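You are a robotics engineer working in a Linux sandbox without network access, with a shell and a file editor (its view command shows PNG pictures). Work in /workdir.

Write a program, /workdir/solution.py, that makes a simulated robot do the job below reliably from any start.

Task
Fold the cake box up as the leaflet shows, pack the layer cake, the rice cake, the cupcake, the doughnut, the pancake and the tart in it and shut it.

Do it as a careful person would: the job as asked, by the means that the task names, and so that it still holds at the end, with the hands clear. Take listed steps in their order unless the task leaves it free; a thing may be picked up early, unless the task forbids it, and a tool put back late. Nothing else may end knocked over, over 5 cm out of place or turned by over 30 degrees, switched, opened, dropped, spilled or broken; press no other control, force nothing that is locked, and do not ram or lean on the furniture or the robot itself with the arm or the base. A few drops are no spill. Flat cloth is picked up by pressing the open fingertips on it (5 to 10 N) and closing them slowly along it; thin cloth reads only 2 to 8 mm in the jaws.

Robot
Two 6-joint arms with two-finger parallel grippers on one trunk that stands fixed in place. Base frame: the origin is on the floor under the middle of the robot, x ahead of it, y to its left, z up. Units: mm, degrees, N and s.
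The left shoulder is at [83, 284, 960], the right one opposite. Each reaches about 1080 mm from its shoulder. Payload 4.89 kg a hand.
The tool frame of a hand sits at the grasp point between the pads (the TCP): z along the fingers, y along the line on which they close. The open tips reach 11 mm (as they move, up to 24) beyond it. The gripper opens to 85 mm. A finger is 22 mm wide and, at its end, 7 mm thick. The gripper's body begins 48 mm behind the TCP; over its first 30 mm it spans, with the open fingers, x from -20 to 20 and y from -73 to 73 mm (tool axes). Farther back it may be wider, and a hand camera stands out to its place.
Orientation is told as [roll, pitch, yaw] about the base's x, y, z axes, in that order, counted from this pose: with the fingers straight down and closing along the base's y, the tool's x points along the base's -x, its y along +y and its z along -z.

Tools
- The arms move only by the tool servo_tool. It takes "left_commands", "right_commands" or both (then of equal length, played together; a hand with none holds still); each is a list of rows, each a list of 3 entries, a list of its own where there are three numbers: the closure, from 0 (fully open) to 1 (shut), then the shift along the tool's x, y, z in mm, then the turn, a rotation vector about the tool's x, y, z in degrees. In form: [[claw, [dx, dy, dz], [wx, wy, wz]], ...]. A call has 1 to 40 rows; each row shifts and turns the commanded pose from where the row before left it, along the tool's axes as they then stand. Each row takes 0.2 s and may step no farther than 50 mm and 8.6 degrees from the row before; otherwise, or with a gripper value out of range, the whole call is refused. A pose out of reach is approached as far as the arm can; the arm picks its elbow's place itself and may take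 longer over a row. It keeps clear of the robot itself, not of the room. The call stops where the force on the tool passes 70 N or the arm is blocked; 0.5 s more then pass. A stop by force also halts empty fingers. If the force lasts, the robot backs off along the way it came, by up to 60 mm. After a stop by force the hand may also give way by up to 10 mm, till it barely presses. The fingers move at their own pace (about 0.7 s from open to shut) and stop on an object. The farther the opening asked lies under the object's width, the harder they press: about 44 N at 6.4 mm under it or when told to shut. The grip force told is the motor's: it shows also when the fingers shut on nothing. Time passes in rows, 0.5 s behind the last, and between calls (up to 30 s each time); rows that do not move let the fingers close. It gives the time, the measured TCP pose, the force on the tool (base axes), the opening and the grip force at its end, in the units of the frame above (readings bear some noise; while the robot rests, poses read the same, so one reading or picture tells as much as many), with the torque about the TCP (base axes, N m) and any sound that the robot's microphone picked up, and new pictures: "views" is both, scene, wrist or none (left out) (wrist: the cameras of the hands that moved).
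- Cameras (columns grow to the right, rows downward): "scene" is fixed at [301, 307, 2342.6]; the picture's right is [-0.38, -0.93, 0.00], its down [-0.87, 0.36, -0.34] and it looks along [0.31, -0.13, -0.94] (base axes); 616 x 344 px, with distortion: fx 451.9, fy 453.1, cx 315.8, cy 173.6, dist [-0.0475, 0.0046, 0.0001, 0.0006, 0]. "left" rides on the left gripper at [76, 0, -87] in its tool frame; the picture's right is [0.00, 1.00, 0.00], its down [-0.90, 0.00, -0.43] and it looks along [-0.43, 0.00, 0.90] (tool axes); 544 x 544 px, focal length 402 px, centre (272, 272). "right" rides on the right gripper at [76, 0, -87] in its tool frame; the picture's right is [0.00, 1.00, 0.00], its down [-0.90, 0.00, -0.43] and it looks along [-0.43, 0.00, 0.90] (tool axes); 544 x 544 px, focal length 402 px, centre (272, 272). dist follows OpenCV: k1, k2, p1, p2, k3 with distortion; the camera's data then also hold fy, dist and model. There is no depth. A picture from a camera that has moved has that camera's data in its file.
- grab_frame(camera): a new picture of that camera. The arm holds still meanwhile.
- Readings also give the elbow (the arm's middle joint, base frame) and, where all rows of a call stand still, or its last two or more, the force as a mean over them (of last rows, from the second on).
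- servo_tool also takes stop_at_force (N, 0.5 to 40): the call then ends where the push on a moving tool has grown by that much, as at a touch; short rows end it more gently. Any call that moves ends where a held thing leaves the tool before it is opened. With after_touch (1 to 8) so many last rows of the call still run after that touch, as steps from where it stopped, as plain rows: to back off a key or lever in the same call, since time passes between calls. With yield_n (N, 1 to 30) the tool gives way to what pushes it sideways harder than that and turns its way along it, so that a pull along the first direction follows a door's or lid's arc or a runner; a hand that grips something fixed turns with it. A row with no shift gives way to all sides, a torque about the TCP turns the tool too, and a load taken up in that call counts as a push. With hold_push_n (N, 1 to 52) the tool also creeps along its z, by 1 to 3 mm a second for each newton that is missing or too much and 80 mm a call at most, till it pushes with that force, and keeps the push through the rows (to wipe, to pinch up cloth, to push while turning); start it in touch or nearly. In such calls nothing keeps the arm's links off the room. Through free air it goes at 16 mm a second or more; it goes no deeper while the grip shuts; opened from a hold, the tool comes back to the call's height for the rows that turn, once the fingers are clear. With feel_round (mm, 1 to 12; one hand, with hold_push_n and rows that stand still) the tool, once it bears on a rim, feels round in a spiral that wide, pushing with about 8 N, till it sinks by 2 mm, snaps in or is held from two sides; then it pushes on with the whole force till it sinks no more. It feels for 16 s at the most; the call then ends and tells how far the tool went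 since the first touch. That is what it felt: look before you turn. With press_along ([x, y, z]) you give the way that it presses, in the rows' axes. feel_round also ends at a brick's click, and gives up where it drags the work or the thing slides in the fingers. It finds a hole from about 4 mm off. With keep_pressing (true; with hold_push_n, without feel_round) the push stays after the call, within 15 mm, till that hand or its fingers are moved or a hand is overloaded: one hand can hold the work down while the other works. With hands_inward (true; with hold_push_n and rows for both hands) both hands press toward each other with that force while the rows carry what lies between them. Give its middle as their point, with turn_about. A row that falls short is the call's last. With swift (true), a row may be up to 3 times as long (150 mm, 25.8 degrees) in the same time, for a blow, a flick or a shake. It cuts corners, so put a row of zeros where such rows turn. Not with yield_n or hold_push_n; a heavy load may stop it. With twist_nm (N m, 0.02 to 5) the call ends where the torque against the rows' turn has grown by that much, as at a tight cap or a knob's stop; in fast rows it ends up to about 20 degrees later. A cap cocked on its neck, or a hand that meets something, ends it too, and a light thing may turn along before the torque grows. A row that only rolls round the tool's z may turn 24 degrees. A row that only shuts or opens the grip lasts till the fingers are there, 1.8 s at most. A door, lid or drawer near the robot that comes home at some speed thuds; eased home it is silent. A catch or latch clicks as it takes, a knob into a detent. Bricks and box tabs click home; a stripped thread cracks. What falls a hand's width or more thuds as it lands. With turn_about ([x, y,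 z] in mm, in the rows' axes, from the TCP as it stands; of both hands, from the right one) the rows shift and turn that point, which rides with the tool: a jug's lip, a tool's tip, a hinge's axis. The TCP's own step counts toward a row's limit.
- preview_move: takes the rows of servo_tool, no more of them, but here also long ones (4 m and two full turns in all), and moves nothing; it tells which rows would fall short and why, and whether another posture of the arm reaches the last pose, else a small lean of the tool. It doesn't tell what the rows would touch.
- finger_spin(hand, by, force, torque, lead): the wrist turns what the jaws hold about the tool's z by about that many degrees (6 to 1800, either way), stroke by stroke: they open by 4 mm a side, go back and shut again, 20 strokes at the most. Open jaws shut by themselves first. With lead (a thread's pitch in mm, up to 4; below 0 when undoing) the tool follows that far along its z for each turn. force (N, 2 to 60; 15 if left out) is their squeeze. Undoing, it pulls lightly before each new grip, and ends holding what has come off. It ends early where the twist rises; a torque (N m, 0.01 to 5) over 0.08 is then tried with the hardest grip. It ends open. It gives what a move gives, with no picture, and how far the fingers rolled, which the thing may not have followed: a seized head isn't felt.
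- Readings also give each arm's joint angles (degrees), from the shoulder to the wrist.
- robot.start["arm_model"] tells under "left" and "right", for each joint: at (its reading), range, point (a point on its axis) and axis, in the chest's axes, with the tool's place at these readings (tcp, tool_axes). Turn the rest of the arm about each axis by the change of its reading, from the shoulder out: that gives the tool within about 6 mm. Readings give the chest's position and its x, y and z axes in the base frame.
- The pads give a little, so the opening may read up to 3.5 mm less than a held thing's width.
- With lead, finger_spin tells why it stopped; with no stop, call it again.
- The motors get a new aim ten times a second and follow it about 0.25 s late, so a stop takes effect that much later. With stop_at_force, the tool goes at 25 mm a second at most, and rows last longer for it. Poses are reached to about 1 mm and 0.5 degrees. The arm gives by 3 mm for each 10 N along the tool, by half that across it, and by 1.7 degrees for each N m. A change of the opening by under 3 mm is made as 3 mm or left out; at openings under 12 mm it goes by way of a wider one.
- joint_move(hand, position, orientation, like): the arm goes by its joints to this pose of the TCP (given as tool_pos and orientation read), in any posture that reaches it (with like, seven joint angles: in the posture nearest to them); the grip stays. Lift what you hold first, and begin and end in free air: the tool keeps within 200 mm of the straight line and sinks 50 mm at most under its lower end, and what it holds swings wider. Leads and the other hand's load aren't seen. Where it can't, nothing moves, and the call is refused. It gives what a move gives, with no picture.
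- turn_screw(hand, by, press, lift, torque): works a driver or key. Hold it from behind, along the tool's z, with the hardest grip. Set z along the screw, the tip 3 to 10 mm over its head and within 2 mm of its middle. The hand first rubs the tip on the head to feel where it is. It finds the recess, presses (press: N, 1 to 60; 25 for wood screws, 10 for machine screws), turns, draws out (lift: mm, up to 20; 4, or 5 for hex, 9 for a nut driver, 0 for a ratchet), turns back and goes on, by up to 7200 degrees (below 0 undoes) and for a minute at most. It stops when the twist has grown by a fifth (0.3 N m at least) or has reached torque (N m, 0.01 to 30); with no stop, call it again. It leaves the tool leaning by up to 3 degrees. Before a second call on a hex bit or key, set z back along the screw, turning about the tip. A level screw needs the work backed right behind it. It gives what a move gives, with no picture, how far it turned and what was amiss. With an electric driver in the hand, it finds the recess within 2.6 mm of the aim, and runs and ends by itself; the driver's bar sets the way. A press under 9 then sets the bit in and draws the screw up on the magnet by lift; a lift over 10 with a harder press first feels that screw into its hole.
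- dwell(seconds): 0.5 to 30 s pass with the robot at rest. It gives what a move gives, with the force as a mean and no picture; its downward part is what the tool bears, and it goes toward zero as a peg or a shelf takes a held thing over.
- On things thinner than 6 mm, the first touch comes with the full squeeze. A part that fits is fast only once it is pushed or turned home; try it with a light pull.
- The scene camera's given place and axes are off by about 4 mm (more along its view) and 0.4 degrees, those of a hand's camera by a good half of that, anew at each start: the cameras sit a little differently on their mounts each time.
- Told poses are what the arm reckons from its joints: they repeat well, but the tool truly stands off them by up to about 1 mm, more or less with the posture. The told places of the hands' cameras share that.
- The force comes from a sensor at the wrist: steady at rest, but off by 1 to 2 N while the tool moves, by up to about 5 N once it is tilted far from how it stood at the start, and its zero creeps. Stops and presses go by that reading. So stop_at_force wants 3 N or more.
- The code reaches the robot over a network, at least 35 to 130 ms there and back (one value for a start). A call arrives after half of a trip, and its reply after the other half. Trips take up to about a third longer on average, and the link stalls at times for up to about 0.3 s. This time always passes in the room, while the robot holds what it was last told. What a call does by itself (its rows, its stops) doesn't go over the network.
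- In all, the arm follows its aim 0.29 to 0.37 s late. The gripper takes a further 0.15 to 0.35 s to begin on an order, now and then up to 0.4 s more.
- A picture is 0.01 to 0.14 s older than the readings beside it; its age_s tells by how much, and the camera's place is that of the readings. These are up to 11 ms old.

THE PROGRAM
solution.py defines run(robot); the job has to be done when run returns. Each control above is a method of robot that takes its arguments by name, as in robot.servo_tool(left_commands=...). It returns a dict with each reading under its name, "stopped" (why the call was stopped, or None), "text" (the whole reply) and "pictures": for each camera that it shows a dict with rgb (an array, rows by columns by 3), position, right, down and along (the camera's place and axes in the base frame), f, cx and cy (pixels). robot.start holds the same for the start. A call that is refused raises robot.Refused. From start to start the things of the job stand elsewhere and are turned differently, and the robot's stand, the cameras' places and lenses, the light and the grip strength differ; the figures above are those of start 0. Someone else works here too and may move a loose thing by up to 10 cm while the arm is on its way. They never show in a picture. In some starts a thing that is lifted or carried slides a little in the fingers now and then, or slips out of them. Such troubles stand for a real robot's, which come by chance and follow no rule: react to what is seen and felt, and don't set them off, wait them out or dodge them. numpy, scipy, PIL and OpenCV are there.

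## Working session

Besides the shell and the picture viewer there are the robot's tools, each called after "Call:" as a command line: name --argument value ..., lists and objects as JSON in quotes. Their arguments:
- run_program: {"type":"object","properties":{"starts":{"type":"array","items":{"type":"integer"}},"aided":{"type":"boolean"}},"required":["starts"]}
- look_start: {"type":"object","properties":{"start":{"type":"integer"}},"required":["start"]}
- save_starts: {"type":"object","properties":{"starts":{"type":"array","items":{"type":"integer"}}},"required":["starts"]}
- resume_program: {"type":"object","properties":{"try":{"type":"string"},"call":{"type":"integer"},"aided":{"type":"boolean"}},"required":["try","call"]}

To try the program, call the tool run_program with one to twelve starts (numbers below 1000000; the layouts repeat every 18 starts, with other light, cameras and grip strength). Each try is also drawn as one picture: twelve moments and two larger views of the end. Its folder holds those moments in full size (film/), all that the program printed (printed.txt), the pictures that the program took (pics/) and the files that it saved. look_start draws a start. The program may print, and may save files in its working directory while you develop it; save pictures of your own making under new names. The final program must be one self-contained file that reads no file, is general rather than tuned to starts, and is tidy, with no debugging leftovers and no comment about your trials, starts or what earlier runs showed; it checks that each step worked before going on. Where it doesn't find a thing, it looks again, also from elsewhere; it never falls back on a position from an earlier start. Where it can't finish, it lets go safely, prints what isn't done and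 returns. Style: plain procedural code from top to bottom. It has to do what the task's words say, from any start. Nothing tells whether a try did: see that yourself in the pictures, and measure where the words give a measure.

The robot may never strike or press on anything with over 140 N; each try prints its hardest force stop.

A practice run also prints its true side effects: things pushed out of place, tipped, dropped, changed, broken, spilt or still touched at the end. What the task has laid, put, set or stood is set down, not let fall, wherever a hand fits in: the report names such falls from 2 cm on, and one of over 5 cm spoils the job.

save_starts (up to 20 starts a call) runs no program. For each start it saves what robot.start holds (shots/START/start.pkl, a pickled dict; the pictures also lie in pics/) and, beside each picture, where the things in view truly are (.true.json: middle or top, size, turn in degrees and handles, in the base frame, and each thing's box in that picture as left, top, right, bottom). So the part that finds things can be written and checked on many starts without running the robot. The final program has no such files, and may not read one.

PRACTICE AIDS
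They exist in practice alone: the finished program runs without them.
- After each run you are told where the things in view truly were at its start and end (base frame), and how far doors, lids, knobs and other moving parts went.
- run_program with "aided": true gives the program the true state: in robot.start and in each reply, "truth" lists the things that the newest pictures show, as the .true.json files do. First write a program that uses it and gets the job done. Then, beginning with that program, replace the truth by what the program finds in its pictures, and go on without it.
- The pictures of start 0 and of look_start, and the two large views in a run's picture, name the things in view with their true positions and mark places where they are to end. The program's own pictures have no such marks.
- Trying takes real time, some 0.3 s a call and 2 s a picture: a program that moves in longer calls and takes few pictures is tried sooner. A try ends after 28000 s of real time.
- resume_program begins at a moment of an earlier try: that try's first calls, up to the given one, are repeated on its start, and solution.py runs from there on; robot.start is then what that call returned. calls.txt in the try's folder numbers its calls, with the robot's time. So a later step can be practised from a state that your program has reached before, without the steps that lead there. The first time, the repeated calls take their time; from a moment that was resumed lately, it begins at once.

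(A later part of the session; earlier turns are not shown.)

```bash
cd /workdir && sed -n 420,800p solution.py
```

```text
def learn_table_colour(views):
    """Notes for each camera how the table looks beside the blank; all other colours are told against it."""
    points, normals = edges_of('flat')
    beside = placed(points + 18 * normals, state['box'])
    beside = beside[None, beside[:, 0] > np.median(beside[:, 0])]
    for name in mount:
        samples = [colours_at(view, beside) for view in views if view['arm'] == name]
        table_colour[name] = np.median(np.vstack([colours[clear] for colours, clear in samples]), 0)


def likeness(view, points, kind):
    """1 where the colour is nearest to that kind's, 0 where it is not or out of sight."""
    colours, clear = colours_at(view, points)
    logs = np.log((colours + 4) / (table_colour[view['arm']] + 4))
    tone, off = np.stack([logs[..., 0] - logs[..., 1], logs[..., 2] - logs[..., 1], 0.4 * logs[..., 1]], -1), {}
    for name, ends in COLOURS.items():
        dull, shiny = np.array(ends) * [1, 1, 0.4]
        share = np.clip((tone - dull) @ (shiny - dull) / np.sum((shiny - dull) ** 2), 0, 1)
        off[name] = np.linalg.norm(tone - dull - share[..., None] * (shiny - dull), axis=-1)
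    own = off.pop(kind)
    return clear * np.clip((np.minimum(np.min(list(off.values()), 0), 0.3) - own) / 0.05, 0, 1).astype(np.float32)


def contours(view, points, pitch):
    """1 where a sharp step in colour runs close by.  A cake has such an outline, and glare has none."""
    logs = cv2.GaussianBlur(np.log(colours_at(view, points)[0] + 8), (0, 0), 0.8 / pitch)
    span = cv2.morphologyEx(logs, cv2.MORPH_GRADIENT, np.ones((5, 5) if pitch < 2 else (3, 3))).max(-1)
    return np.clip(span / 0.15 - 1, 0, 1)


def spot_cake(views, name, xs, ys, foot=10, least=0.5):
    """The x, y and yaw at which a patch of the cake's colour and shape lies within the grid, or None."""
    length, width, height, hole = PATCHES[name]
    ground, pitch = grid(xs, ys, TABLE + foot + height), xs[1] - xs[0]
    u, v = grid(*[np.arange(-40, 40.1, pitch)] * 2, 0).transpose(2, 0, 1)[:2]
    match = lambda picture, template: cv2.filter2D(picture, -1, template.astype(np.float32), borderType=cv2.BORDER_CONSTANT)
    best = (least, None)
    for view in views:
        like, sharp = likeness(view, ground, name), contours(view, ground, pitch)
        for place in state['packed']:
            like[np.linalg.norm(ground[..., :2] - placed(place, state['box'])[:2], axis=-1) < 22] = 0
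        for yaw in range(0, 180 if length > width else 1, 3 if pitch < 2 else 10):
            along, across = u * cos(yaw) + v * sin(yaw), v * cos(yaw) - u * sin(yaw)
            outside = (np.maximum(np.abs(along) - length / 2, np.abs(across) - width / 2) if length > width
                       else np.hypot(u, v) - width / 2)
            inner = np.clip(0.5 - outside / pitch, 0, 1) * (np.hypot(u, v) >= hole / 2)
            ring, rim = np.clip(0.5 + outside / pitch, 0, 1) * (outside < 10), np.abs(outside) < 1.5
            score = match(like, inner / inner.sum() - ring / ring.sum()) - 0.4 * (1 - match(sharp, rim / rim.sum()))
            i, j = np.unravel_index(score.argmax(), score.shape)
            if score[i, j] > best[0]:
                best = (score[i, j], np.array([xs[i], ys[j], yaw]))
    return best[1]


# ---------------------------------------------------------------- finding the blank and bringing it to the table's edge

def survey(y, x=640, pitch=6):
    """Pictures of the table from high up, with the hands that far to either side."""
    move({hand: [(np.array([x, END[hand] * y, 1140.0]), turn(Y, -pitch) @ DOWN, OPEN)] * 2 for hand in 'FL'})
    return [look(hand) for hand in 'FL']


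def find_blank():
    for y, x in ((160, 640), (260, 700), (160, 560)):
        views = survey(y, x)
        box, share = fit_box(views, edges_of('flat'), spot_box(views, 'flat', range(-180, 180, 3)), (12, 6), True)
        if share > 0.6:
            state['side'] = 1 if cos(box[2]) > 0 else -1
            state['box'] = np.array([box[0], state['side'] * box[1], (state['side'] * box[2] + 90) % 180 - 90])
            take_stock(state['robot'].dwell(seconds=0.5))
            return
    raise Stuck('the flat box was not found')


def calibrate():
    """Finds how the hand cameras sit on their mounts, from pictures of the blank with the hands turned."""
    for attempt in range(3):
        for name in mount:
            mount[name] = np.zeros(6)
        views = []
        for spin, height in ((-80, 330), (80, 330), (0, 390)):
            views += look_over_box('flat', height, spin)
        state['box'], share = fit_box(views, edges_of('flat'), state['box'], calibrate=True)
        if share > 0.75:
            return learn_table_colour(views)
        locate('flat')
    raise Stuck('the pictures of the flat box do not agree')


def feel_table_edge():
    y = placed([(x, y, 0) for x, y in whole(OUTLINE)], state['box'])[:, 1].min() - 35
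    spot = lambda x, z: at(np.array([x, y, z]), DOWN, 0, box=(0, 0, 0))
    for x in (555, 480):
        go('F', spot(x, 110), spot(x, 15))
        if not touch('F', spot(x, -12), step=5) and touch('F', spot(state['box'][0], -12), step=5):
            state['edge'] = pose['F'][0][0] + 11
            return go('F', here('F', -25 * X), here('F', 130 * Z - 25 * X))
        go('F', here('F', 110 * Z))
    raise Stuck("the table's edge was not found")


def map_boards():
    """A function that tells how far points on the table are from the leaf boards."""
    xs, ys = np.arange(450, 1150, 4.0), np.arange(-750, 750, 4.0)
    leaf = sum(likeness(view, grid(xs, ys, TABLE + 10), 'leaf') > 0 for view in survey(380, 660))
    leaf = cv2.morphologyEx((leaf > 0).astype(np.uint8), cv2.MORPH_OPEN, np.ones((3, 3)))
    leaf[xs < state['edge']] = 0
    distance = 4 * distance_transform_edt(leaf == 0) - 6
    return lambda points: map_coordinates(distance, [(points[:, 0] - xs[0]) / 4, (points[:, 1] - ys[0]) / 4],
                                          order=1, mode='nearest')


def plan_slide(room):
    """The blank's way to a place where its near side overhangs the table, clear of the boards."""
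    start, rim = state['box'], edges_of('flat')[0][::3]
    working = np.vstack([rim, [(0, 360, 0)]])
    goals = [np.array([state['edge'] + 42, y, 0]) for y in range(-220, 140, 5)]
    goal = max(goals, key=lambda box: min(room(placed(working, box)).min(), 35) - 0.1 * abs(box[1] + 50))
    count = int(max(np.linalg.norm(goal[:2] - start[:2]) / 10, abs(goal[2] - start[2]) / 2, 2))
    share = np.linspace(0, 1, count + 1)[:, None]
    bends = [np.array([0, y, yaw]) for y in range(-40, 41, 10) for yaw in (-8, -4, 0, 4, 8)]
    way = lambda bend: start + (goal - start) * share + bend * sin(180 * share)
    clearance = lambda bend: sum(min(room(placed(rim, box)).min(), 12) for box in way(bend))
    return way(max(bends, key=lambda bend: clearance(bend) - 0.05 * np.abs(bend).sum()))


def slide_blank(room):
    """Pushes the blank along with a fingertip in a notch of its outline at either end."""
    for attempt in range(5):
        locate('flat')
        way = plan_slide(room)
        if (np.abs(way[-1] - way[0]) < [7, 20, 2.5]).all():
            return
        notch, off, axes = {}, {}, {}
        for hand, corner in (('F', np.array([95.0, -152, 0])), ('L', np.array([84.0, 294, 0]))):
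            flank = np.array([-1 if (placed(corner, way[-1]) - placed(corner, way[0]))[0] > 8 else 1, 1, 1])
            notch[hand], off[hand] = corner * flank, np.array([14, 4 * END[hand], 0]) * flank
            axes[hand] = leaning(hand, 12 * (hand == 'F'), 0, 25 * flank[0] if flank[0] > 0 else -12)
        spot = lambda hand, z, clear=1, box=None: at(notch[hand] + clear * off[hand] + z * Z - lowest(axes[hand]),
                                                     axes[hand], 0, box)
        move({hand: [spot(hand, 110), spot(hand, 10)] for hand in 'FL'})
        level = {}
        for hand in 'FL':
            felt = touch(hand, spot(hand, -6))
            level[hand] = (tip_of(hand) + lowest(axes[hand]))[2] - 1 if felt else 0.3
        move({hand: [spot(hand, level[hand])] + [spot(hand, level[hand], 0, box) for box in [way[0], *way, way[-1]]]
              for hand in 'FL'}, step=15)
        state['box'] = way[-1]
        move({hand: [spot(hand, 3), spot(hand, 110)] for hand in 'FL'})
    raise Stuck("the flat box would not come to the table's edge")


# ---------------------------------------------------------------- holding and creasing

def other(hand):
    return 'L' if hand == 'F' else 'F'


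def let_go(hand):
    state['pinned'] = None
    go(hand, here(hand, -110 * aim[hand][1][:, 2]), step=10)


def hold(hand, y, stage, then=None):
    """Locates the box and pins it to the table at a point of its middle line, where it is then to show those edges."""
    axes, edges = leaning(hand, 30, 90), edges_of(then or stage)
    for attempt in range(3):
        view = locate(stage)[other(hand)]
        seen = 1 if then else fit_box([view], edges, state['box'], (3,))[1]
        go(hand, at(np.array([0, y, 5]) - 130 * axes[:, 2], axes, 30), at(np.array([0, y, 5]) - 60 * axes[:, 2], axes, 30))
        if bear_down(hand, at(np.array([0, y, 0]), axes, 30)):
            box, share = fit_box([look(other(hand))], edges, state['box'], (5, 3))
            stayed = share > 0.3 and np.abs(box - state['box']).max() < (7 if share > 0.7 else 4)
            if stayed or seen < 0.6:
                state['pinned'] = (hand, (box if stayed and share > 0.7 else state['box'])[:2] - pose[hand][0][:2])
                return
        let_go(hand)
    raise Stuck('the box could not be held down')


def bore(load, hand):
    """How much of an earlier force reading has gone, now that the hand is clear."""
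    wait(0.8)
    return np.linalg.norm(load - force_on(hand))


def pry_up(hand, hinge, out, length, axes):
    """Lifts a flat panel by the grip of a finger's flank on its edge.  Gives where the hinge and the table were felt."""
    face, miss = 11, 0
    for attempt in range(4):
        outside = hinge + out * (length + face + 7 + miss)
        go(hand, at(outside + 70 * Z, axes, 0), at(outside + 10 * Z, axes, 0))
        touch(hand, at(outside - 8 * Z, axes, 0))
        low, free = tip_of(hand)[2], force_on(hand)
        if not touch(hand, at(outside - 16 * out + low * Z, axes, 0), step=1.5):
            go(hand, at(outside + 70 * Z, axes, 0))
            continue
        miss = (tip_of(hand) - hinge) @ out - face - length
        arc = lambda a, press=9 + attempt: at(hinge + out * (miss + length * cos(a) + 1.5 * sin(a) + face - press)
                                              + Z * (low - 2 + length * sin(a)), axes, 0)
        go(hand, *[arc(0, press) for press in (0, 2, 4, 6, 8)],
           *[arc(a) for a in (0, 0, 0, 2, 4, 7, 10, 14, 20, 26, 32, 36, 36, 36)])
        push = (force_on(hand) - free) @ out
        go(hand, arc(36, 0), at(hinge + out * (length + face + 7 + miss) + 22 * Z, axes, 0))
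        if push > 4:
            return hinge + out * miss, low
    raise Stuck('a panel would not come up from the table')


def crease(hand, hinge, out, length, angle, axes, seconds):
    """Folds a flat panel past the angle at which it is to stay, since the card springs back."""
    hinge, out = np.array([*hinge, 0.0]), np.array([*out, 0.0])
    face, heel = 11, -lowest(axes)[2]
    felt, low = pry_up(hand, hinge, out, length, axes)

    def arc(a):
        flank = felt + out * (1.5 * sin(a) + face - np.interp(a, [25, 60], [5.5, 2.5]))
        if a <= 90:
            return at(flank + out * length * cos(a) + Z * (max(low, heel) + length * (sin(a) - sin(11))), axes, 0)
        return at(flank + out * (length - 10) * cos(a) + Z * (heel + 0.5 + (length - 10) * sin(a) - 1.5 * cos(a)), axes, 0)

    go(hand, at(felt + out * (length + face + 5) + Z * max(low, heel), axes, 0),
       *[arc(a) for a in (11, 11, 11, *range(14, angle, 6), angle)])
    wait(seconds)
    load = force_on(hand)
    go(hand, *[arc(a) for a in np.linspace(angle, angle / 2, 6)], at(felt + out * (0.4 * length + face) + 70 * Z, axes, 0))
    if bore(load, hand) < 1.2:
        raise Stuck('a panel slipped from the finger')


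def fold_ear(hand, flank, first, seconds):
    """Sweeps the ear at the hand's own end of a side wall into the box, lifting it over the slots in the base."""
    end = END[hand]

    def spot(a, z=None, off=0):
        along, normal = np.array([-flank * sin(a), end * cos(a), 0]), np.array([flank * cos(a), end * sin(a), 0])
        flesh = max(np.abs(normal) @ [11, 7, 0], np.abs(normal) @ [8, 13, 0])
        radius, height = np.interp(a, [45, 110], [44, 35]), np.interp(a, [45, 110], [8, 22])
        point = np.array([flank * 96.5, end * 78.2, z or height]) + radius * along + (1.5 + flesh + off) * normal
        return at(point, leaning(hand, np.interp(a, [0, 60], [12, 0])), 0)

    for attempt in range(3):
        off = 10 if first else 42
        go(hand, spot(first, 85, off), spot(first, 14, off), *[spot(a) for a in range(first, 71, 10)])
        if move({hand: [spot(a) for a in (*range(80, 162, 10), 162)]}, stop_at_force=6):
            wait(seconds)
            load = force_on(hand)
            go(hand, *[spot(a, 22) for a in np.linspace(162, 65, 6)], spot(65, 85))
            if bore(load, hand) > 0.3:
                return
        else:
            wall = lambda x, z: at(np.array([flank * x, end * 45, z]), DOWN, 0)
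            go(hand, spot(60, 22), spot(60, 85), wall(75, 85), wall(75, 36),
               wall(92, 36), wall(92, 36), wall(75, 36), wall(75, 85), step=20)
        first = 20
    raise Stuck('an ear would not fold')


def fold_sides_and_ears():
    hold('L', 25, 'flat')
    for flank in (-1, 1):
        lean = next((a for a in (0, 8, 15) if in_reach('F', at(np.array([flank * 165, -15, 0]), leaning('F', a), 0))), 20)
        crease('F', (flank * 96.5, -15), (flank, 0), 48.2, 152, leaning('F', lean), 10)
    for flank in (1, -1):
        fold_ear('F', flank, 0, 1.5)
    let_go('L')
    hold('F', -20, 'walled')
    for flank in (1, -1):
        fold_ear('L', flank, 0, 1.5)
    let_go('F')


# ---------------------------------------------------------------- the double front wall

def finger(hand, point, lean, across, opening=0):
    """The waypoint that has a point of the fingertips, that far along the jaws' line, at the given point."""
    axes = leaning(hand, lean)
    return at(point - axes[:, 1] * across, axes, opening)


def reach_under(hand, outside, end):
    """Slips the fingertips under an end of the card, at an x outside the table's edge.  Gives the x that was free."""
    for x in (outside, outside - 7):
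        spot = lambda beyond, z: finger(hand, np.array([x, end + END[hand] * beyond, z]), 45, -END[hand] * 7)
        go(hand, spot(32, 130), spot(32, 22))
        if not touch(hand, spot(32, -26), step=5, push=5):
            go(hand, spot(-12, -26), spot(-13, -5), step=6)
            return x * X
    raise Stuck('there is no room to reach under the card')


def front_point(wall, roll, distance):
    """A point on the inner wall's outer face, with the front wall raised and the rest rolled over by these angles."""
    way = lambda a: np.array([0, -cos(a), sin(a)])
    return (np.array([0, -81.5, 1.5]) + 48 * way(wall) + 7 * way(wall + min(roll / 2, 60))
            + distance * way(wall + roll) + 1.5 * way(wall + roll - 90))


def square_sides():
    for flank in (1, -1):
        spot = lambda x, z: at(np.array([flank * x, -45, z]), DOWN, 0)
        go('F', spot(135, 85), spot(135, 36))
        go('F', *[spot(106, 36)] * 3, step=8)
        go('F', spot(125, 36), spot(125, 85))


def raise_front():
    """Stands the front wall up from its overhanging corner and creases the roll."""
    for attempt in range(3):
        corner = reach_under('F', min(state['edge'] - placed((0, -183, 0), state['box'])[0] - 28, -60), -183)
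        go('F', *[finger('F', front_point(a, 10, 33) + corner * np.interp(a, [15, 50], [1, 0]),
                         np.interp(a, [30, 90], [45, 30]), 7) for a in range(2, 91, 4)])
        go('F', *[finger('F', front_point(91, a, 32), np.interp(a, [10, 90], [30, 0]), np.interp(a, [85, 100], [7, -7]))
                  for a in range(15, 126, 10)], step=4)
        wait(3)
        load = force_on('F')
        go('F', *[finger('F', front_point(wall, roll, 38), 0, 7)
                  for wall, roll in ((90, 100), (90, 80), (80, 65), (65, 55), (45, 45))], step=8)
        if bore(load, 'F') > 1.5:
            return
    raise Stuck('the front wall would not come up')


def pinch_front():
    """Straddles the front wall and rolls the inner wall down against it.  True if the two lie together."""
    line = -35 * X

    def pinch(roll):
        # The finger goes low on the inner wall and then rises, which draws the tabs over the base.
        point, lean = front_point(90, roll, np.interp(roll, [125, 155, 180], [32, 43, 36])) + line, (180 - roll) / 2
        opening = (point[1] + 83.5) / cos(lean)
        return finger('F', point, lean, opening / 2, opening - np.interp(roll, [155, 180], [0, 4]))

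    go('F', *[finger('F', front_point(42, 42, 38) + line, 45, 28, 56)] * 3)
    go('F', *[finger('F', front_point(wall, roll, 34) + line, 45, 28, 56)
              for wall, roll in ((50, 50), (65, 60), (80, 70), (90, 80), (90, 90))], step=6)
    go('F', *[pinch(roll) for roll in (*range(97, 150, 7), *range(150, 181, 3))], step=3)
    wait(0.8)
    height, lift = tip_of('F')[2], 0
    while gap['F'] > 13 and lift < 12:
        lift += 3
        go('F', *[at(line + [0, gap['F'] / 2 - 84, height + lift], DOWN, 6.5)] * 4)
    # The base comes up a little with the wall.  It is eased down, so that it does not snap back under the other hand.
    go('F', here('F', -lift / 3 * Z), step=1.5)
    return gap['F'] <= 13


def press_tabs_home():
    """While one hand guides the double wall low down, the other presses its top till the tabs click into their slots."""
    axes = leaning('L', 25)
    top = lambda z, back=0: at(np.array([75, -75, z]) - back * axes[:, 2], axes, 0)
    guide = lambda opening: at(np.array([-35, -78, 8]), DOWN, opening)
    go('F', *[here('F', opening=14)] * 3, guide(14), *[guide(9.5)] * 5, step=5)
    state['pinned'] = None
    go('L', here('L', (0, 0, 25)), here('L', (0, 20, 60)), at(np.array([55, -10, 65]), leaning('L', 35, 90), 30),
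       top(65, 60), top(64))
    for opening in (9.5, 6.5, 10.5, 6.5):
        go('F', *[guide(opening)] * 6)
        go('L', *[top(32)] * 4, step=3)
        go('L', top(50), step=6)
        if 'click' in state['heard']:
            break
    go('F', *[guide(16)] * 4)
    go('L', top(38), top(38), top(64), step=6)
    go('L', top(65, 110))


def lock_front():
    for attempt in range(5):
        hold('L', 25, 'lid' if attempt else 'walled')
        square_sides()
        if attempt == 0:
            raise_front()
        state['heard'] = ''
        if pinch_front():
            press_tabs_home()
        else:
            let_go('L')
        go('F', *[here('F', opening=40)] * 4, here('F', 100 * Z, 40))
        if 'click' in state['heard']:
```

```bash
cd /workdir && sed -n 800,1161p solution.py
```

```text
        if 'click' in state['heard']:
            return
    raise Stuck('the front wall did not lock')


# ---------------------------------------------------------------- the lid

def behind_lid(angle, distance):
    """A point on the outer face of the back wall and the lid, raised in one line by the angle."""
    return np.array([0, 81.5 + distance * cos(angle) + 1.5 * sin(angle), 1.5 + distance * sin(angle) - 1.5 * cos(angle)])


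def raise_lid():
    """Stands the back wall and the lid up from under the overhanging wing.  They spring half way back."""
    hold('F', -20, 'locked')
    for flank in (1, -1):
        fold_ear('L', flank, 70, 5)
    for attempt in range(3):
        wing = reach_under('L', -112, 273.5)
        back = lambda angle, distance=179: finger('L', behind_lid(angle, distance) + wing, 45, -7)
        go('L', *[back(a) for a in range(0, 100, 3)], step=10)
        wait(5)
        go('L', *[back(a) for a in range(96, 23, -4)], back(24, 260))
        go('L', here('L', 130 * Z), *[viewpoint('L', 380, 390)] * 2)
        flap = placed(grid(np.arange(-20, 60.0), np.arange(305, 318.0), 3), state['box'])
        if likeness(look('L'), flap, 'card').mean() < 0.3:
            return let_go('F')
    raise Stuck('the lid would not come up')


def crease_wings_and_flap():
    """The box is rocked onto its lid for this, and back onto its base afterwards.  The flap gets
    only half a crease: it has to spring against the front wall to keep the lid shut."""
    hold('F', 180, 'tray', 'lid')
    for flank in (-1, 1):
        crease('L', (flank * 92.2, 228), (flank, 0), 40, 163, DOWN, 5)
    crease('L', (0, 282.6), (0, 1), 40.4, 90, leaning('L', 0, 90), 0.5)
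    go('L', here('L', 100 * Y), viewpoint('L', 330, 390))
    let_go('F')
    over_base = lambda z: at(np.array([0, 20, z]), leaning('F', 0, 90), 0)
    go('F', here('F', 70 * Z), over_base(170), over_base(70))
    touch('F', over_base(6), step=4)
    go('F', over_base(170))


def push_onto_table():
    """Two fingertips on the near wall push the tray in from the table's edge."""
    for attempt in range(3):
        locate('tray')
        way = state['edge'] + 106 - state['box'][0]
        if way < 8:
            return
        spot = lambda x, z, box=None: at(np.array([x, 8, z]), DOWN, OPEN, box)
        goal = np.array([state['box'][0] + way, state['box'][1], 0])
        go('F', spot(-125, 100), spot(-125, 22))
        go('F', spot(-109, 22), spot(-109, 22, goal), step=8)
        state['box'] = goal
        go('F', spot(-125, 22), spot(-125, 100))
    raise Stuck('the tray would not come onto the table')


# ---------------------------------------------------------------- packing

def find_cake(name, views):
    """Where the cake is.  Views from other places are added to those given, till one shows it plainly."""
    for station in ((380, 660), (520, 720), (240, 720), (450, 560), (140, 620), None):
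        spot = spot_cake(views, name, np.arange(state['edge'], 1120, 2), np.arange(-750, 750, 2.0),
                         least=0.65 if station else 0.5)
        if spot is not None:
            return spot
        if station:
            views += survey(*station)
    raise Stuck('the %s was not found' % name)


def plan_berths(spots):
    """Each cake's hand and berth.  The one of a pair that is harder to reach goes to
    the far side, where a slanting hand clears the near wall."""
    halfway = np.median([spot[1] for spot in spots.values()])
    hands = {name: 'L' if spot[1] > halfway else 'F' for name, spot in spots.items()}
    stretch = lambda name: np.linalg.norm(spots[name][:2] - [60, END[hands[name]] * 420])
    return {name: (hands[name], (x, y)) for names, y, xs in BERTHS for name, x in zip(sorted(names, key=stretch), xs)}


def in_tray(spot):
    return (np.abs(in_box([spot[0], spot[1], 0])[:2]) < [96, 81]).all()


def spare(spot):
    """How much wider than a cake the fingers open on their way down to it."""
    return 9 if in_tray(spot) else 16


def finger_room(frame, across):
    """How far the open fingers stay from the box's walls, ears and lid, and from the other cakes."""
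    inner = (across + spare(frame)) / 2
    corners = placed([(u, side * v, 0) for u in (-11, 0, 11) for v in (inner, inner + 13) for side in (-1, 1)], frame)
    x, y, _ = np.array([in_box(corner) for corner in corners]).T
    walls = (np.min([95 - np.abs(x), 73 + y, np.where(np.abs(x) < 30, 95, 73) - y], 0) if in_tray(frame)
             else np.maximum(np.abs(x) - 98, np.abs(y - 83) - 167))
    cakes = [placed(place, state['box']) for place in state['packed']] + list(waiting.values())
    return np.min([walls] + [np.linalg.norm(corners[:, :2] - cake[:2], axis=1) - 22 for cake in cakes])


def plan_grasp(hand, name, spot, berth):
    """A grasp with room, in reach and nearly upright; end to end if it can be, which is gentlest on a long cake.
    Gives its frame on the table, its axes, the width in the jaws and the place in the box."""
    length, width = CAKES[name][:2]
    if length == width:
        outward = np.degrees(np.arctan2(spot[1] - END[hand] * 420, spot[0] - 60))
        ways = [(yaw, width) for yaw in (outward, *(state['box'][2] + np.array([0, 85, -85, 45, -45])))]
    else:
        ways = [(spot[2] + 90, length), (spot[2], width)]
    grasps = []
    for ahead in (0, 10, 20, 30, 40):
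        for yaw, across in ways:
            frame, axes = np.array([spot[0], spot[1], (yaw + 90) % 180 - 90]), leaning(hand, 0, 0, ahead)
            place = np.array([berth[0], berth[1] - np.sign(berth[1]) * across / 2, 0])
            if in_reach(hand, at(CARRY * Z, axes, 0, frame)) and in_reach(hand, at(place + CARRY * Z, axes, 0)):
                merit = (min(finger_room(frame, across), 10), -max(ahead, 20), across)
                grasps.append((merit, frame, axes, across, place))
    if not grasps:
        raise Stuck('the %s is out of reach' % name)
    return max(grasps, key=lambda grasp: grasp[0])[1:]


def hover(hand, frame, axes, opening):
    """The waypoint for a look at what lies under the frame's origin."""
    return first_in_reach(hand, [at(HOVER * Z, turn(turn(Z, -frame[2]) @ Y, -ahead) @ axes, opening, frame)
                                 for ahead in (0, 5, 10, 15)])


def apart(one, another):
    return np.inf if another is None else np.linalg.norm(one[:2] - another[:2])


def spot_near(view, name, spot, least=0.4):
    return spot_cake([view], name, spot[0] + np.arange(-130, 131), spot[1] + np.arange(-130, 131),
                     foot=3 if in_tray(spot) else 10, least=least)


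def note_neighbours(view, spot):
    """Keeps up with the waiting cakes about a spot, as far as the view shows them plainly."""
    for name in waiting:
        seen = spot_near(view, name, spot, 0.65) if apart(spot, waiting[name]) < 200 else None
        if seen is not None:
            waiting[name] = seen


def close_in(hand, name, spot, berth):
    """Brings the open fingers right over the cake, and follows it if it has been moved.  Gives where it is, or None."""
    for attempt in range(4):
        frame, axes, across, _ = plan_grasp(hand, name, spot, berth)
        go(hand, hover(hand, frame, axes, across + spare(spot)))
        view = look(hand)
        aimed, spot = spot, spot_near(view, name, spot)
        if spot is None:
            return None
        note_neighbours(view, spot)
        if apart(aimed, spot) < 25:
            frame, axes, across, _ = plan_grasp(hand, name, spot, berth)
            go(hand, *[at(z * Z, axes, across + spare(spot), frame) for z in (120, 62, 62)], step=25)
            if (attempt and apart(aimed, spot) < 4) or apart(spot, spot_near(look(hand), name, spot)) < 7:
                return spot
            go(hand, here(hand, 50 * Z))


def pick(hand, name, spot, berth):
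    """Lifts the cake in a grip too light to dent it.
    Gives the fingertips' places for it in the box and where it was, or None."""
    frame, axes, across, place = plan_grasp(hand, name, spot, berth)
    above = lambda z, opening=across + spare(spot): at(z * Z, axes, opening, frame)
    touch(hand, above(-3), push=3)
    low = tip_of(hand)[2]
    foot = 3 if in_tray(spot) else low + lowest(axes)[2]
    height = max(foot + CAKES[name][3], low + 2)
    if foot > 15 or height > foot + CAKES[name][2] - 8:
        return None
    for squash in SQUASH + 0.8 * np.arange(4):
        go(hand, *[above(height, across + 3)] * 5)
        go(hand, *[above(height, across - squash)] * 8)
        wait(1.5)
        if holding(hand, 0.55):
            break
    go(hand, above(CARRY, asked[hand]), step=12)
    if holding(hand):
        return (place + (3 + height - foot) * Z, axes, state['box']), (height * Z, axes, frame)


def way_in(hand, x):
    """A low way into the box: straight over the front wall, or round the lid's far side and over the side wall."""
    corners = [(x, -130)] if hand == 'F' else [(128, 330), (128, 230), (128, 70)]
    return [first_in_reach(hand, [at(np.array([*corner, CARRY + 2 * ahead]), leaning(hand, 0, 0, ahead), asked[hand])
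                                  for ahead in (0, 10, 20, 30)])
            for corner in corners if END[hand] * (tip_of(hand)[1] - corner[1]) > 0]


def set_down(hand, way, tip, axes, frame):
    """Carries the cake along the way and lowers it onto a place.  False if it slipped out or met something."""
    over = lambda z: at(np.array([*tip[:2], z]), axes, asked[hand], frame)
    if move({hand: way + [over(CARRY)]}) and holding(hand) and not touch(hand, over(tip[2] + 14), step=5, push=4):
        held = holding(hand)
        touch(hand, over(tip[2] - 0.5), step=1.5, push=3)
        return held
    return False


def carry(hand, name, spot, berth):
    """Takes the cake to its place, or back if that is blocked.  True if it was set down in the box."""
    places, stands = pick(hand, name, spot, berth), False
    if places:
        state['carrying'], way = hand, way_in(hand, berth[0])
        stands = set_down(hand, way, *places[0])
        if not stands and holding(hand):
            back = [here(hand, (CARRY - tip_of(hand)[2]) * Z)] + way[::-1]
            if not set_down(hand, back, *places[1]) and holding(hand):
                raise Stuck('there is no room to set the %s down' % name)
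        state['carrying'] = None
        go(hand, *[here(hand, opening=asked[hand] + 8)] * 6)
    go(hand, here(hand, 45 * Z), step=12)
    return stands


def pack_cake(name, spot, hand, berth):
    """A cake that slipped from the fingers is taken up again, wherever it came to lie."""
    for attempt in range(8):
        move({other(hand): [viewpoint(other(hand), -330 * END[hand], 390)]})
        seen = close_in(hand, name, spot, berth)
        stands = seen is not None and carry(hand, name, seen, berth)
        place = plan_grasp(hand, name, spot if seen is None else seen, berth)[3]
        move({hand: [here(hand, (HOVER - tip_of(hand)[2]) * Z, 60)] * 2})
        views = [look(hand), *locate('tray').values()]
        goal = placed(place, state['box'])
        spot = spot_cake(views, name, goal[0] + np.arange(-50, 51), goal[1] + np.arange(-50, 51), foot=3)
        spot = find_cake(name, views) if spot is None else spot
        if stands and np.abs(spot[:2] - goal[:2]).max() < 9 + 3 * attempt:
            break
    if not in_tray(spot):
        raise Stuck('the %s would not go into the box' % name)
    state['packed'].append(in_box([spot[0], spot[1], TABLE]))


def pack_cakes():
    views = []
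    waiting.update({name: find_cake(name, views) for name in CAKES})
    plan = plan_berths(waiting)
    locate('tray')
    for name in CAKES:
        pack_cake(name, waiting.pop(name), *plan[name])


# ---------------------------------------------------------------- shutting

def on_lid(angle, distance, flap=0, down=0):
    """A point on the outer face of the lid, tipped forward on the upright back wall, or that far down its flap."""
    way = lambda a: np.array([0, cos(a), sin(a)])
    return (np.array([0, 81.5, 1.5]) + 48.2 * way(91) + distance * way(91 + angle)
            + down * way(91 + angle + flap) + 1.5 * way(1 + angle + flap))


def over_back_edge(angle, distance=48, z=32, spare=0):
    """The waypoint that has one finger on the lid and the other behind the back wall."""
    top, rear = on_lid(angle, distance), np.array([0, 83.0, z])
    lean = np.degrees(np.arctan2(top[2] - rear[2], rear[1] - top[1]))
    return at((top + rear) / 2 + spare * np.array([0, 0.75, 0.75]), leaning('L', lean), np.linalg.norm(rear - top) + spare)


def tip_lid_over():
    """One hand braces the front wall while the other brings the lid over, till its flap hangs before that wall."""
    brace = lambda y, z: at(np.array([0, y, z]), leaning('F', 45), 0)
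    back = lambda angle, distance: finger('L', behind_lid(angle, distance), 45, -7)
    go('F', brace(-140, 110), brace(-120, 20), brace(-90, 20))
    go('L', back(45, 350), back(15, 290), back(18, 176))
    go('L', *[back(a, np.interp(a, [50, 85], [176, 110])) for a in range(25, 91, 5)])
    go('L', *[finger('L', on_lid(a, 55), np.interp(a, [10, 70], [45, 20]), -7) for a in range(5, 61, 5)], step=5)
    go('L', over_back_edge(58, 50, 34, 4), over_back_edge(58, 50, 34), step=2)
    go('L', over_back_edge(62, 48, 34), over_back_edge(68), step=3)
    go('F', brace(-140, 20))


def tuck_flap():
    """Bends the flap in behind the front wall while the lid comes down, and presses the lid home."""
    def push(angle, flap, down, higher):
        point = on_lid(angle, 153, flap, down)
        return at(np.array([0, point[1] - 11, max(point[2] + higher, 58)]), leaning('F', 0, 90), 0)

    go('F', at(np.array([0, -150, 75]), leaning('F', 0, 90), 0))
    go('F', *[push(68, flap, 38, np.interp(flap, [75, 100], [-8, 2])) for flap in (48, 75, 90, 100, 106, 106)], step=3)
    for angle in (72, 76, 80):
        move({'L': [over_back_edge(angle + 2, 48, 30)], 'F': [push(angle, 100, 28, 0)]}, step=3)
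    move({'L': [over_back_edge(angle, 48, 30) for angle in (86, 90, 93, 93)], 'F': [here('F', -1.5 * Y)]}, step=3)
    go('F', here('F', -15 * Y), step=5)
    press = lambda y, z: at(np.array([0, y, z]), leaning('F', 15, 90), 0)
    go('F', press(-100, 100), press(-58, 90))
    touch('F', press(-58, 49), push=15)
    let_go('L')
    wait(2)
    go('F', here('F', 11 * Z), step=3)
    let_go('F')


def lid_is_shut():
    """Measures the lid's height from the shift of its print between two pictures."""
    move({'L': [viewpoint('L', 330, 390)]})
    views = []
    for y in (-100, 40):
        move({'F': [viewpoint('F', y, 340)] * 2})
        views.append(look('F'))

    def match(z):
        points = placed(grid(np.arange(-70, 70.0), np.arange(-65, 0.0), z), state['box'])
        return np.corrcoef([colours_at(view, points)[0][..., 1].ravel() for view in views])[0, 1]

    height = max(range(10, 130), key=match)
    return 42 <= height <= 54 and match(height) > 0.7


def shut_lid():
    for attempt in range(3):
        locate('tray')
        tip_lid_over()
        tuck_flap()
        wait(5)
        if lid_is_shut():
            return move({'F': [viewpoint('F', -330, 390)]})
    raise Stuck('the lid would not stay shut')


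# ---------------------------------------------------------------- the job

def withdraw():
    """Sets down what is carried, opens the fingers and backs both hands off."""
    state['pinned'] = None
    for hand in 'FL':
        if state['carrying'] == hand:
            touch(hand, here(hand, (TABLE + 25 - aim[hand][0][2]) * Z), step=4)
            state['carrying'] = None
        opening = min(gap[hand] + 12 * (gap[hand] > 3), OPEN)
        move({hand: [here(hand, opening=opening)] * 5 + [here(hand, -100 * aim[hand][1][:, 2], opening)]}, step=15)


def bring_blank_to_edge():
    find_blank()
    calibrate()
    feel_table_edge()
    slide_blank(map_boards())


def run(robot):
    state['robot'] = robot
    take_stock(robot.start)
    steps = [('bringing the flat box to hand', bring_blank_to_edge), ('folding the sides and ears', fold_sides_and_ears),
             ('locking the front wall', lock_front), ('raising the lid', raise_lid),
             ('folding the wings and flap', crease_wings_and_flap), ('pushing the box onto the table', push_onto_table),
             ('packing the cakes', pack_cakes), ('shutting the box', shut_lid)]
    for number, (_, step) in enumerate(steps):
        try:
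            step()
        except (Stuck, robot.Refused) as trouble:
            print('Stopped: %s. Not done: %s.' % (trouble, ', '.join(name for name, _ in steps[number:])))
            return withdraw()
    print('The box is folded, packed and shut.')
```

Call:
run_program --starts '[157,158,159,160,161,162,163,164,165,166,167,168]'

```text
start 157: the program ran to its end; ended at 903 s after 415 calls; force stops 0; side effects: none; picture: runs/081_start157/film.png
truly, at the start (base frame, mm): cake box middle [810.0, -118.0, 741.0], turned 175.0 degrees; layer cake middle [727.0, 442.0, 765.0], turned -142.0 degrees; cake box inside top [810.0, -119.0, 743.0], turned 175.0 degrees; rice cake middle [1038.0, -536.0, 765.0], turned 120.0 degrees; cupcake middle [768.0, 367.0, 767.0], turned -154.0 degrees; doughnut middle [959.0, -566.0, 760.0], turned 108.0 degrees; pancake middle [808.0, 292.0, 761.0], turned -139.0 degrees; tart middle [879.0, -596.0, 761.0], turned 123.0 degrees; leaf board middle [768.0, 367.0, 745.0], turned -149.0 degrees; cake box right front ear middle [700.0, 0.0, 741.0], turned to -0.0 degrees (shut 90.0, open 0.0); cake box inner wall middle [825.0, 42.0, 741.0], turned to 0.0 degrees (shut 90.0, open 0.0); cake box wall top middle [822.0, 15.0, 741.0], turned to -0.0 degrees (shut 90.0, open 0.0); cake box front wall middle [820.0, -12.0, 741.0], turned to -0.0 degrees (shut 90.0, open 0.0); cake box right side middle [690.0, -107.0, 741.0], turned to 0.0 degrees (shut 90.0, open 0.0)
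truly, at the end (base frame, mm): cake box middle [707.0, 64.0, 741.0], turned 180.0 degrees; cake box inside top [707.0, 63.0, 743.0], turned 180.0 degrees; leaf board middle [768.0, 367.0, 745.0], turned -149.0 degrees; cake box wall top middle [707.0, 143.0, 789.0], turned to 92.8 degrees (shut 90.0, open 0.0); cake box front wall middle [707.0, 146.0, 766.0], turned to 89.4 degrees (shut 90.0, open 0.0); cake box back wall middle [707.0, -18.0, 766.0], turned to 87.8 degrees (shut 90.0, open 0.0); cake box inner wall middle [707.0, 139.0, 766.0], turned to 86.3 degrees (shut 90.0, open 0.0); cake box right front ear middle [640.0, 143.0, 766.0], turned to 89.6 degrees (shut 90.0, open 0.0); cake box lid flap middle [707.0, 135.0, 764.0], turned to 85.5 degrees (shut 90.0, open 0.0); cake box right back ear middle [637.0, -13.0, 766.0], turned to 92.4 degrees (shut 90.0, open 0.0); cake box lid middle [707.0, 58.0, 787.0], turned to 94.2 degrees (shut 90.0, open 0.0); cake box right lid wing middle [617.0, 60.0, 768.0], turned to 94.4 degrees (shut 90.0, open 0.0); cake box right side middle [611.0, 65.0, 766.0], turned to 89.8 degrees (shut 90.0, open 0.0); cake box left lid wing middle [797.0, 60.0, 768.0], turned to 95.3 degrees (shut 90.0, open 0.0); cake box left side middle [804.0, 64.0, 766.0], turned to 89.7 degrees (shut 90.0, open 0.0)
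truly, parts that move: cake box right front ear turns from 90 (shut) to 0 (open) degrees: -0 at the start, -34.7 to 157.7 on the way, 89.6 at the end; cake box inner wall turns from 90 (shut) to 0 (open) degrees: 0 at the start, 0 to 109.5 on the way, 86.3 at the end; cake box wall top turns from 90 (shut) to 0 (open) degrees: -0 at the start, -0 to 98.1 on the way, 92.8 at the end; cake box front wall turns from 90 (shut) to 0 (open) degrees: -0 at the start, -0 to 90.5 on the way, 89.4 at the end; cake box right side turns from 90 (shut) to 0 (open) degrees: 0 at the start, -0.3 to 148.2 on the way, 89.8 at the end; cake box right back ear turns from 90 (shut) to 0 (open) degrees: 0 at the start, -34.6 to 159.9 on the way, 92.4 at the end; cake box right lid wing turns from 90 (shut) to 0 (open) degrees: 0 at the start, -0.8 to 161.1 on the way, 94.4 at the end; cake box back wall turns from 90 (shut) to 0 (open) degrees: -0 at the start, -0 to 90.7 on the way, 87.8 at the end
The box is folded, packed and shut.

start 158: the program ran to its end; ended at 855 s after 397 calls; force stops 0; side effects: none; picture: runs/081_start158/film.png
truly, at the start (base frame, mm): cake box middle [818.0, 131.0, 741.0], turned 170.0 degrees; layer cake middle [751.0, 419.0, 765.0], turned -31.0 degrees; cake box inside top [818.0, 129.0, 743.0], turned 170.0 degrees; rice cake middle [829.0, -448.0, 765.0], turned -17.0 degrees; cupcake middle [807.0, 483.0, 767.0], turned -43.0 degrees; doughnut middle [867.0, -372.0, 760.0], turned -29.0 degrees; pancake middle [862.0, 548.0, 761.0], turned -28.0 degrees; tart middle [905.0, -295.0, 761.0], turned -14.0 degrees; cake box right front ear middle [718.0, 257.0, 741.0], turned to -0.0 degrees (shut 90.0, open 0.0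); cake box lid flap middle [768.0, -167.0, 741.0], turned to 0.0 degrees (shut 90.0, open 0.0); cake box right lid wing middle [674.0, -57.0, 741.0], turned to 0.0 degrees (shut 90.0, open 0.0); cake box right side middle [699.0, 151.0, 741.0], turned to 0.0 degrees (shut 90.0, open 0.0); leaf board middle [807.0, 483.0, 745.0], turned -38.0 degrees; cake box lid middle [784.0, -73.0, 741.0], turned to 0.0 degrees (shut 90.0, open 0.0); leaf board middle [867.0, -372.0, 745.0], turned -24.0 degrees; cake box inner wall middle [845.0, 288.0, 741.0], turned to 0.0 degrees (shut 90.0, open 0.0)
truly, at the end (base frame, mm): cake box middle [707.0, 77.0, 741.0], turned 179.0 degrees; cake box inside top [707.0, 75.0, 743.0], turned 179.0 degrees; leaf board middle [807.0, 483.0, 745.0], turned -38.0 degrees; cake box wall top middle [708.0, 155.0, 789.0], turned to 93.5 degrees (shut 90.0, open 0.0); leaf board middle [867.0, -372.0, 745.0], turned -24.0 degrees; cake box front wall middle [708.0, 158.0, 766.0], turned to 89.4 degrees (shut 90.0, open 0.0); cake box back wall middle [706.0, -6.0, 766.0], turned to 87.6 degrees (shut 90.0, open 0.0); cake box inner wall middle [708.0, 151.0, 765.0], turned to 85.6 degrees (shut 90.0, open 0.0); cake box right front ear middle [640.0, 156.0, 765.0], turned to 89.6 degrees (shut 90.0, open 0.0); cake box lid flap middle [708.0, 147.0, 765.0], turned to 85.4 degrees (shut 90.0, open 0.0); cake box lid middle [707.0, 70.0, 787.0], turned to 94.3 degrees (shut 90.0, open 0.0); cake box right side middle [610.0, 78.0, 766.0], turned to 90.1 degrees (shut 90.0, open 0.0); cake box left lid wing middle [797.0, 71.0, 768.0], turned to 94.4 degrees (shut 90.0, open 0.0); cake box left side middle [803.0, 76.0, 766.0], turned to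 89.7 degrees (shut 90.0, open 0.0)
truly, parts that move: cake box right front ear turns from 90 (shut) to 0 (open) degrees: -0 at the start, -38 to 157.2 on the way, 89.6 at the end; cake box lid flap turns from 90 (shut) to 0 (open) degrees: 0 at the start, 0 to 101.2 on the way, 85.4 at the end; cake box right lid wing turns from 90 (shut) to 0 (open) degrees: 0 at the start, -0.2 to 163.1 on the way, 95.6 at the end; cake box right side turns from 90 (shut) to 0 (open) degrees: 0 at the start, 0 to 148.9 on the way, 90.1 at the end; cake box lid turns from 90 (shut) to 0 (open) degrees: 0 at the start, -1.3 to 94.3 on the way, 94.3 at the end; cake box inner wall turns from 90 (shut) to 0 (open) degrees: 0 at the start, 0 to 109.8 on the way, 85.6 at the end; cake box right back ear turns from 90 (shut) to 0 (open) degrees: 0 at the start, -38 to 159.8 on the way, 90.5 at the end; cake box front wall turns from 90 (shut) to 0 (open) degrees: -0 at the start, -0 to 90.5 on the way, 89.4 at the end
The box is folded, packed and shut.

start 159: the program ran to its end; ended at 909 s after 413 calls; force stops 0; side effects: none; picture: runs/081_start159/film.png
truly, at the start (base frame, mm): cake box middle [772.0, 45.0, 741.0], turned -161.0 degrees; layer cake middle [873.0, 461.0, 765.0], turned 106.0 degrees; cake box inside top [773.0, 44.0, 743.0], turned -161.0 degrees; rice cake middle [837.0, -469.0, 765.0], turned 47.0 degrees; cupcake middle [788.0, 451.0, 767.0], turned 94.0 degrees; doughnut middle [785.0, -401.0, 760.0], turned 35.0 degrees; pancake middle [703.0, 442.0, 761.0], turned 109.0 degrees; tart middle [733.0, -334.0, 761.0], turned 50.0 degrees; cake box inner wall middle [720.0, 197.0, 741.0], turned to 0.0 degrees (shut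 90.0, open 0.0); cake box wall top middle [729.0, 171.0, 741.0], turned to -0.0 degrees (shut 90.0, open 0.0); cake box front wall middle [738.0, 145.0, 741.0], turned to -0.0 degrees (shut 90.0, open 0.0); cake box left front ear middle [851.0, 186.0, 741.0], turned to -0.0 degrees (shut 90.0, open 0.0); cake box right front ear middle [623.0, 108.0, 741.0], turned to -0.0 degrees (shut 90.0, open 0.0); leaf board middle [788.0, 451.0, 745.0], turned 99.0 degrees; cake box left side middle [886.0, 84.0, 741.0], turned to 0.0 degrees (shut 90.0, open 0.0); cake box right side middle [658.0, 6.0, 741.0], turned to 0.0 degrees (shut 90.0, open 0.0)
truly, at the end (base frame, mm): cake box middle [707.0, 63.0, 741.0], turned -180.0 degrees; cake box inside top [707.0, 61.0, 743.0], turned -180.0 degrees; leaf board middle [788.0, 451.0, 745.0], turned 99.0 degrees; leaf board middle [764.0, -419.0, 745.0], turned 52.0 degrees; cake box wall top middle [706.0, 141.0, 790.0], turned to 90.3 degrees (shut 90.0, open 0.0); cake box front wall middle [706.0, 144.0, 766.0], turned to 89.4 degrees (shut 90.0, open 0.0); cake box back wall middle [707.0, -20.0, 766.0], turned to 88.0 degrees (shut 90.0, open 0.0); cake box inner wall middle [706.0, 137.0, 766.0], turned to 88.8 degrees (shut 90.0, open 0.0); cake box right front ear middle [639.0, 141.0, 766.0], turned to 89.6 degrees (shut 90.0, open 0.0); cake box lid flap middle [706.0, 133.0, 765.0], turned to 86.1 degrees (shut 90.0, open 0.0); cake box right back ear middle [637.0, -16.0, 766.0], turned to 89.4 degrees (shut 90.0, open 0.0); cake box lid middle [707.0, 56.0, 787.0], turned to 93.7 degrees (shut 90.0, open 0.0); cake box right lid wing middle [616.0, 58.0, 769.0], turned to 95.1 degrees (shut 90.0, open 0.0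); cake box right side middle [610.0, 62.0, 766.0], turned to 89.5 degrees (shut 90.0, open 0.0); cake box left lid wing middle [797.0, 59.0, 769.0], turned to 93.9 degrees (shut 90.0, open 0.0); cake box left side middle [803.0, 63.0, 766.0], turned to 89.5 degrees (shut 90.0, open 0.0)
truly, parts that move: cake box inner wall turns from 90 (shut) to 0 (open) degrees: 0 at the start, 0 to 109.2 on the way, 88.8 at the end; cake box wall top turns from 90 (shut) to 0 (open) degrees: -0 at the start, -0 to 98.4 on the way, 90.3 at the end; cake box front wall turns from 90 (shut) to 0 (open) degrees: -0 at the start, -0 to 90.5 on the way, 89.4 at the end; cake box left front ear turns from 90 (shut) to 0 (open) degrees: -0 at the start, -27.9 to 152.6 on the way, 89.6 at the end; cake box right front ear turns from 90 (shut) to 0 (open) degrees: -0 at the start, -34.9 to 160.1 on the way, 89.6 at the end; cake box left side turns from 90 (shut) to 0 (open) degrees: 0 at the start, 0 to 146.5 on the way, 89.5 at the end; cake box right side turns from 90 (shut) to 0 (open) degrees: 0 at the start, 0 to 148.2 on the way, 89.5 at the end; cake box right back ear turns from 90 (shut) to 0 (open) degrees: 0 at the start, -34.9 to 162.2 on the way, 89.4 at the end
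The box is folded, packed and shut.

start 160: the program ran to its end; ended at 875 s after 393 calls; force stops 0; side effects: none; picture: runs/081_start160/film.png
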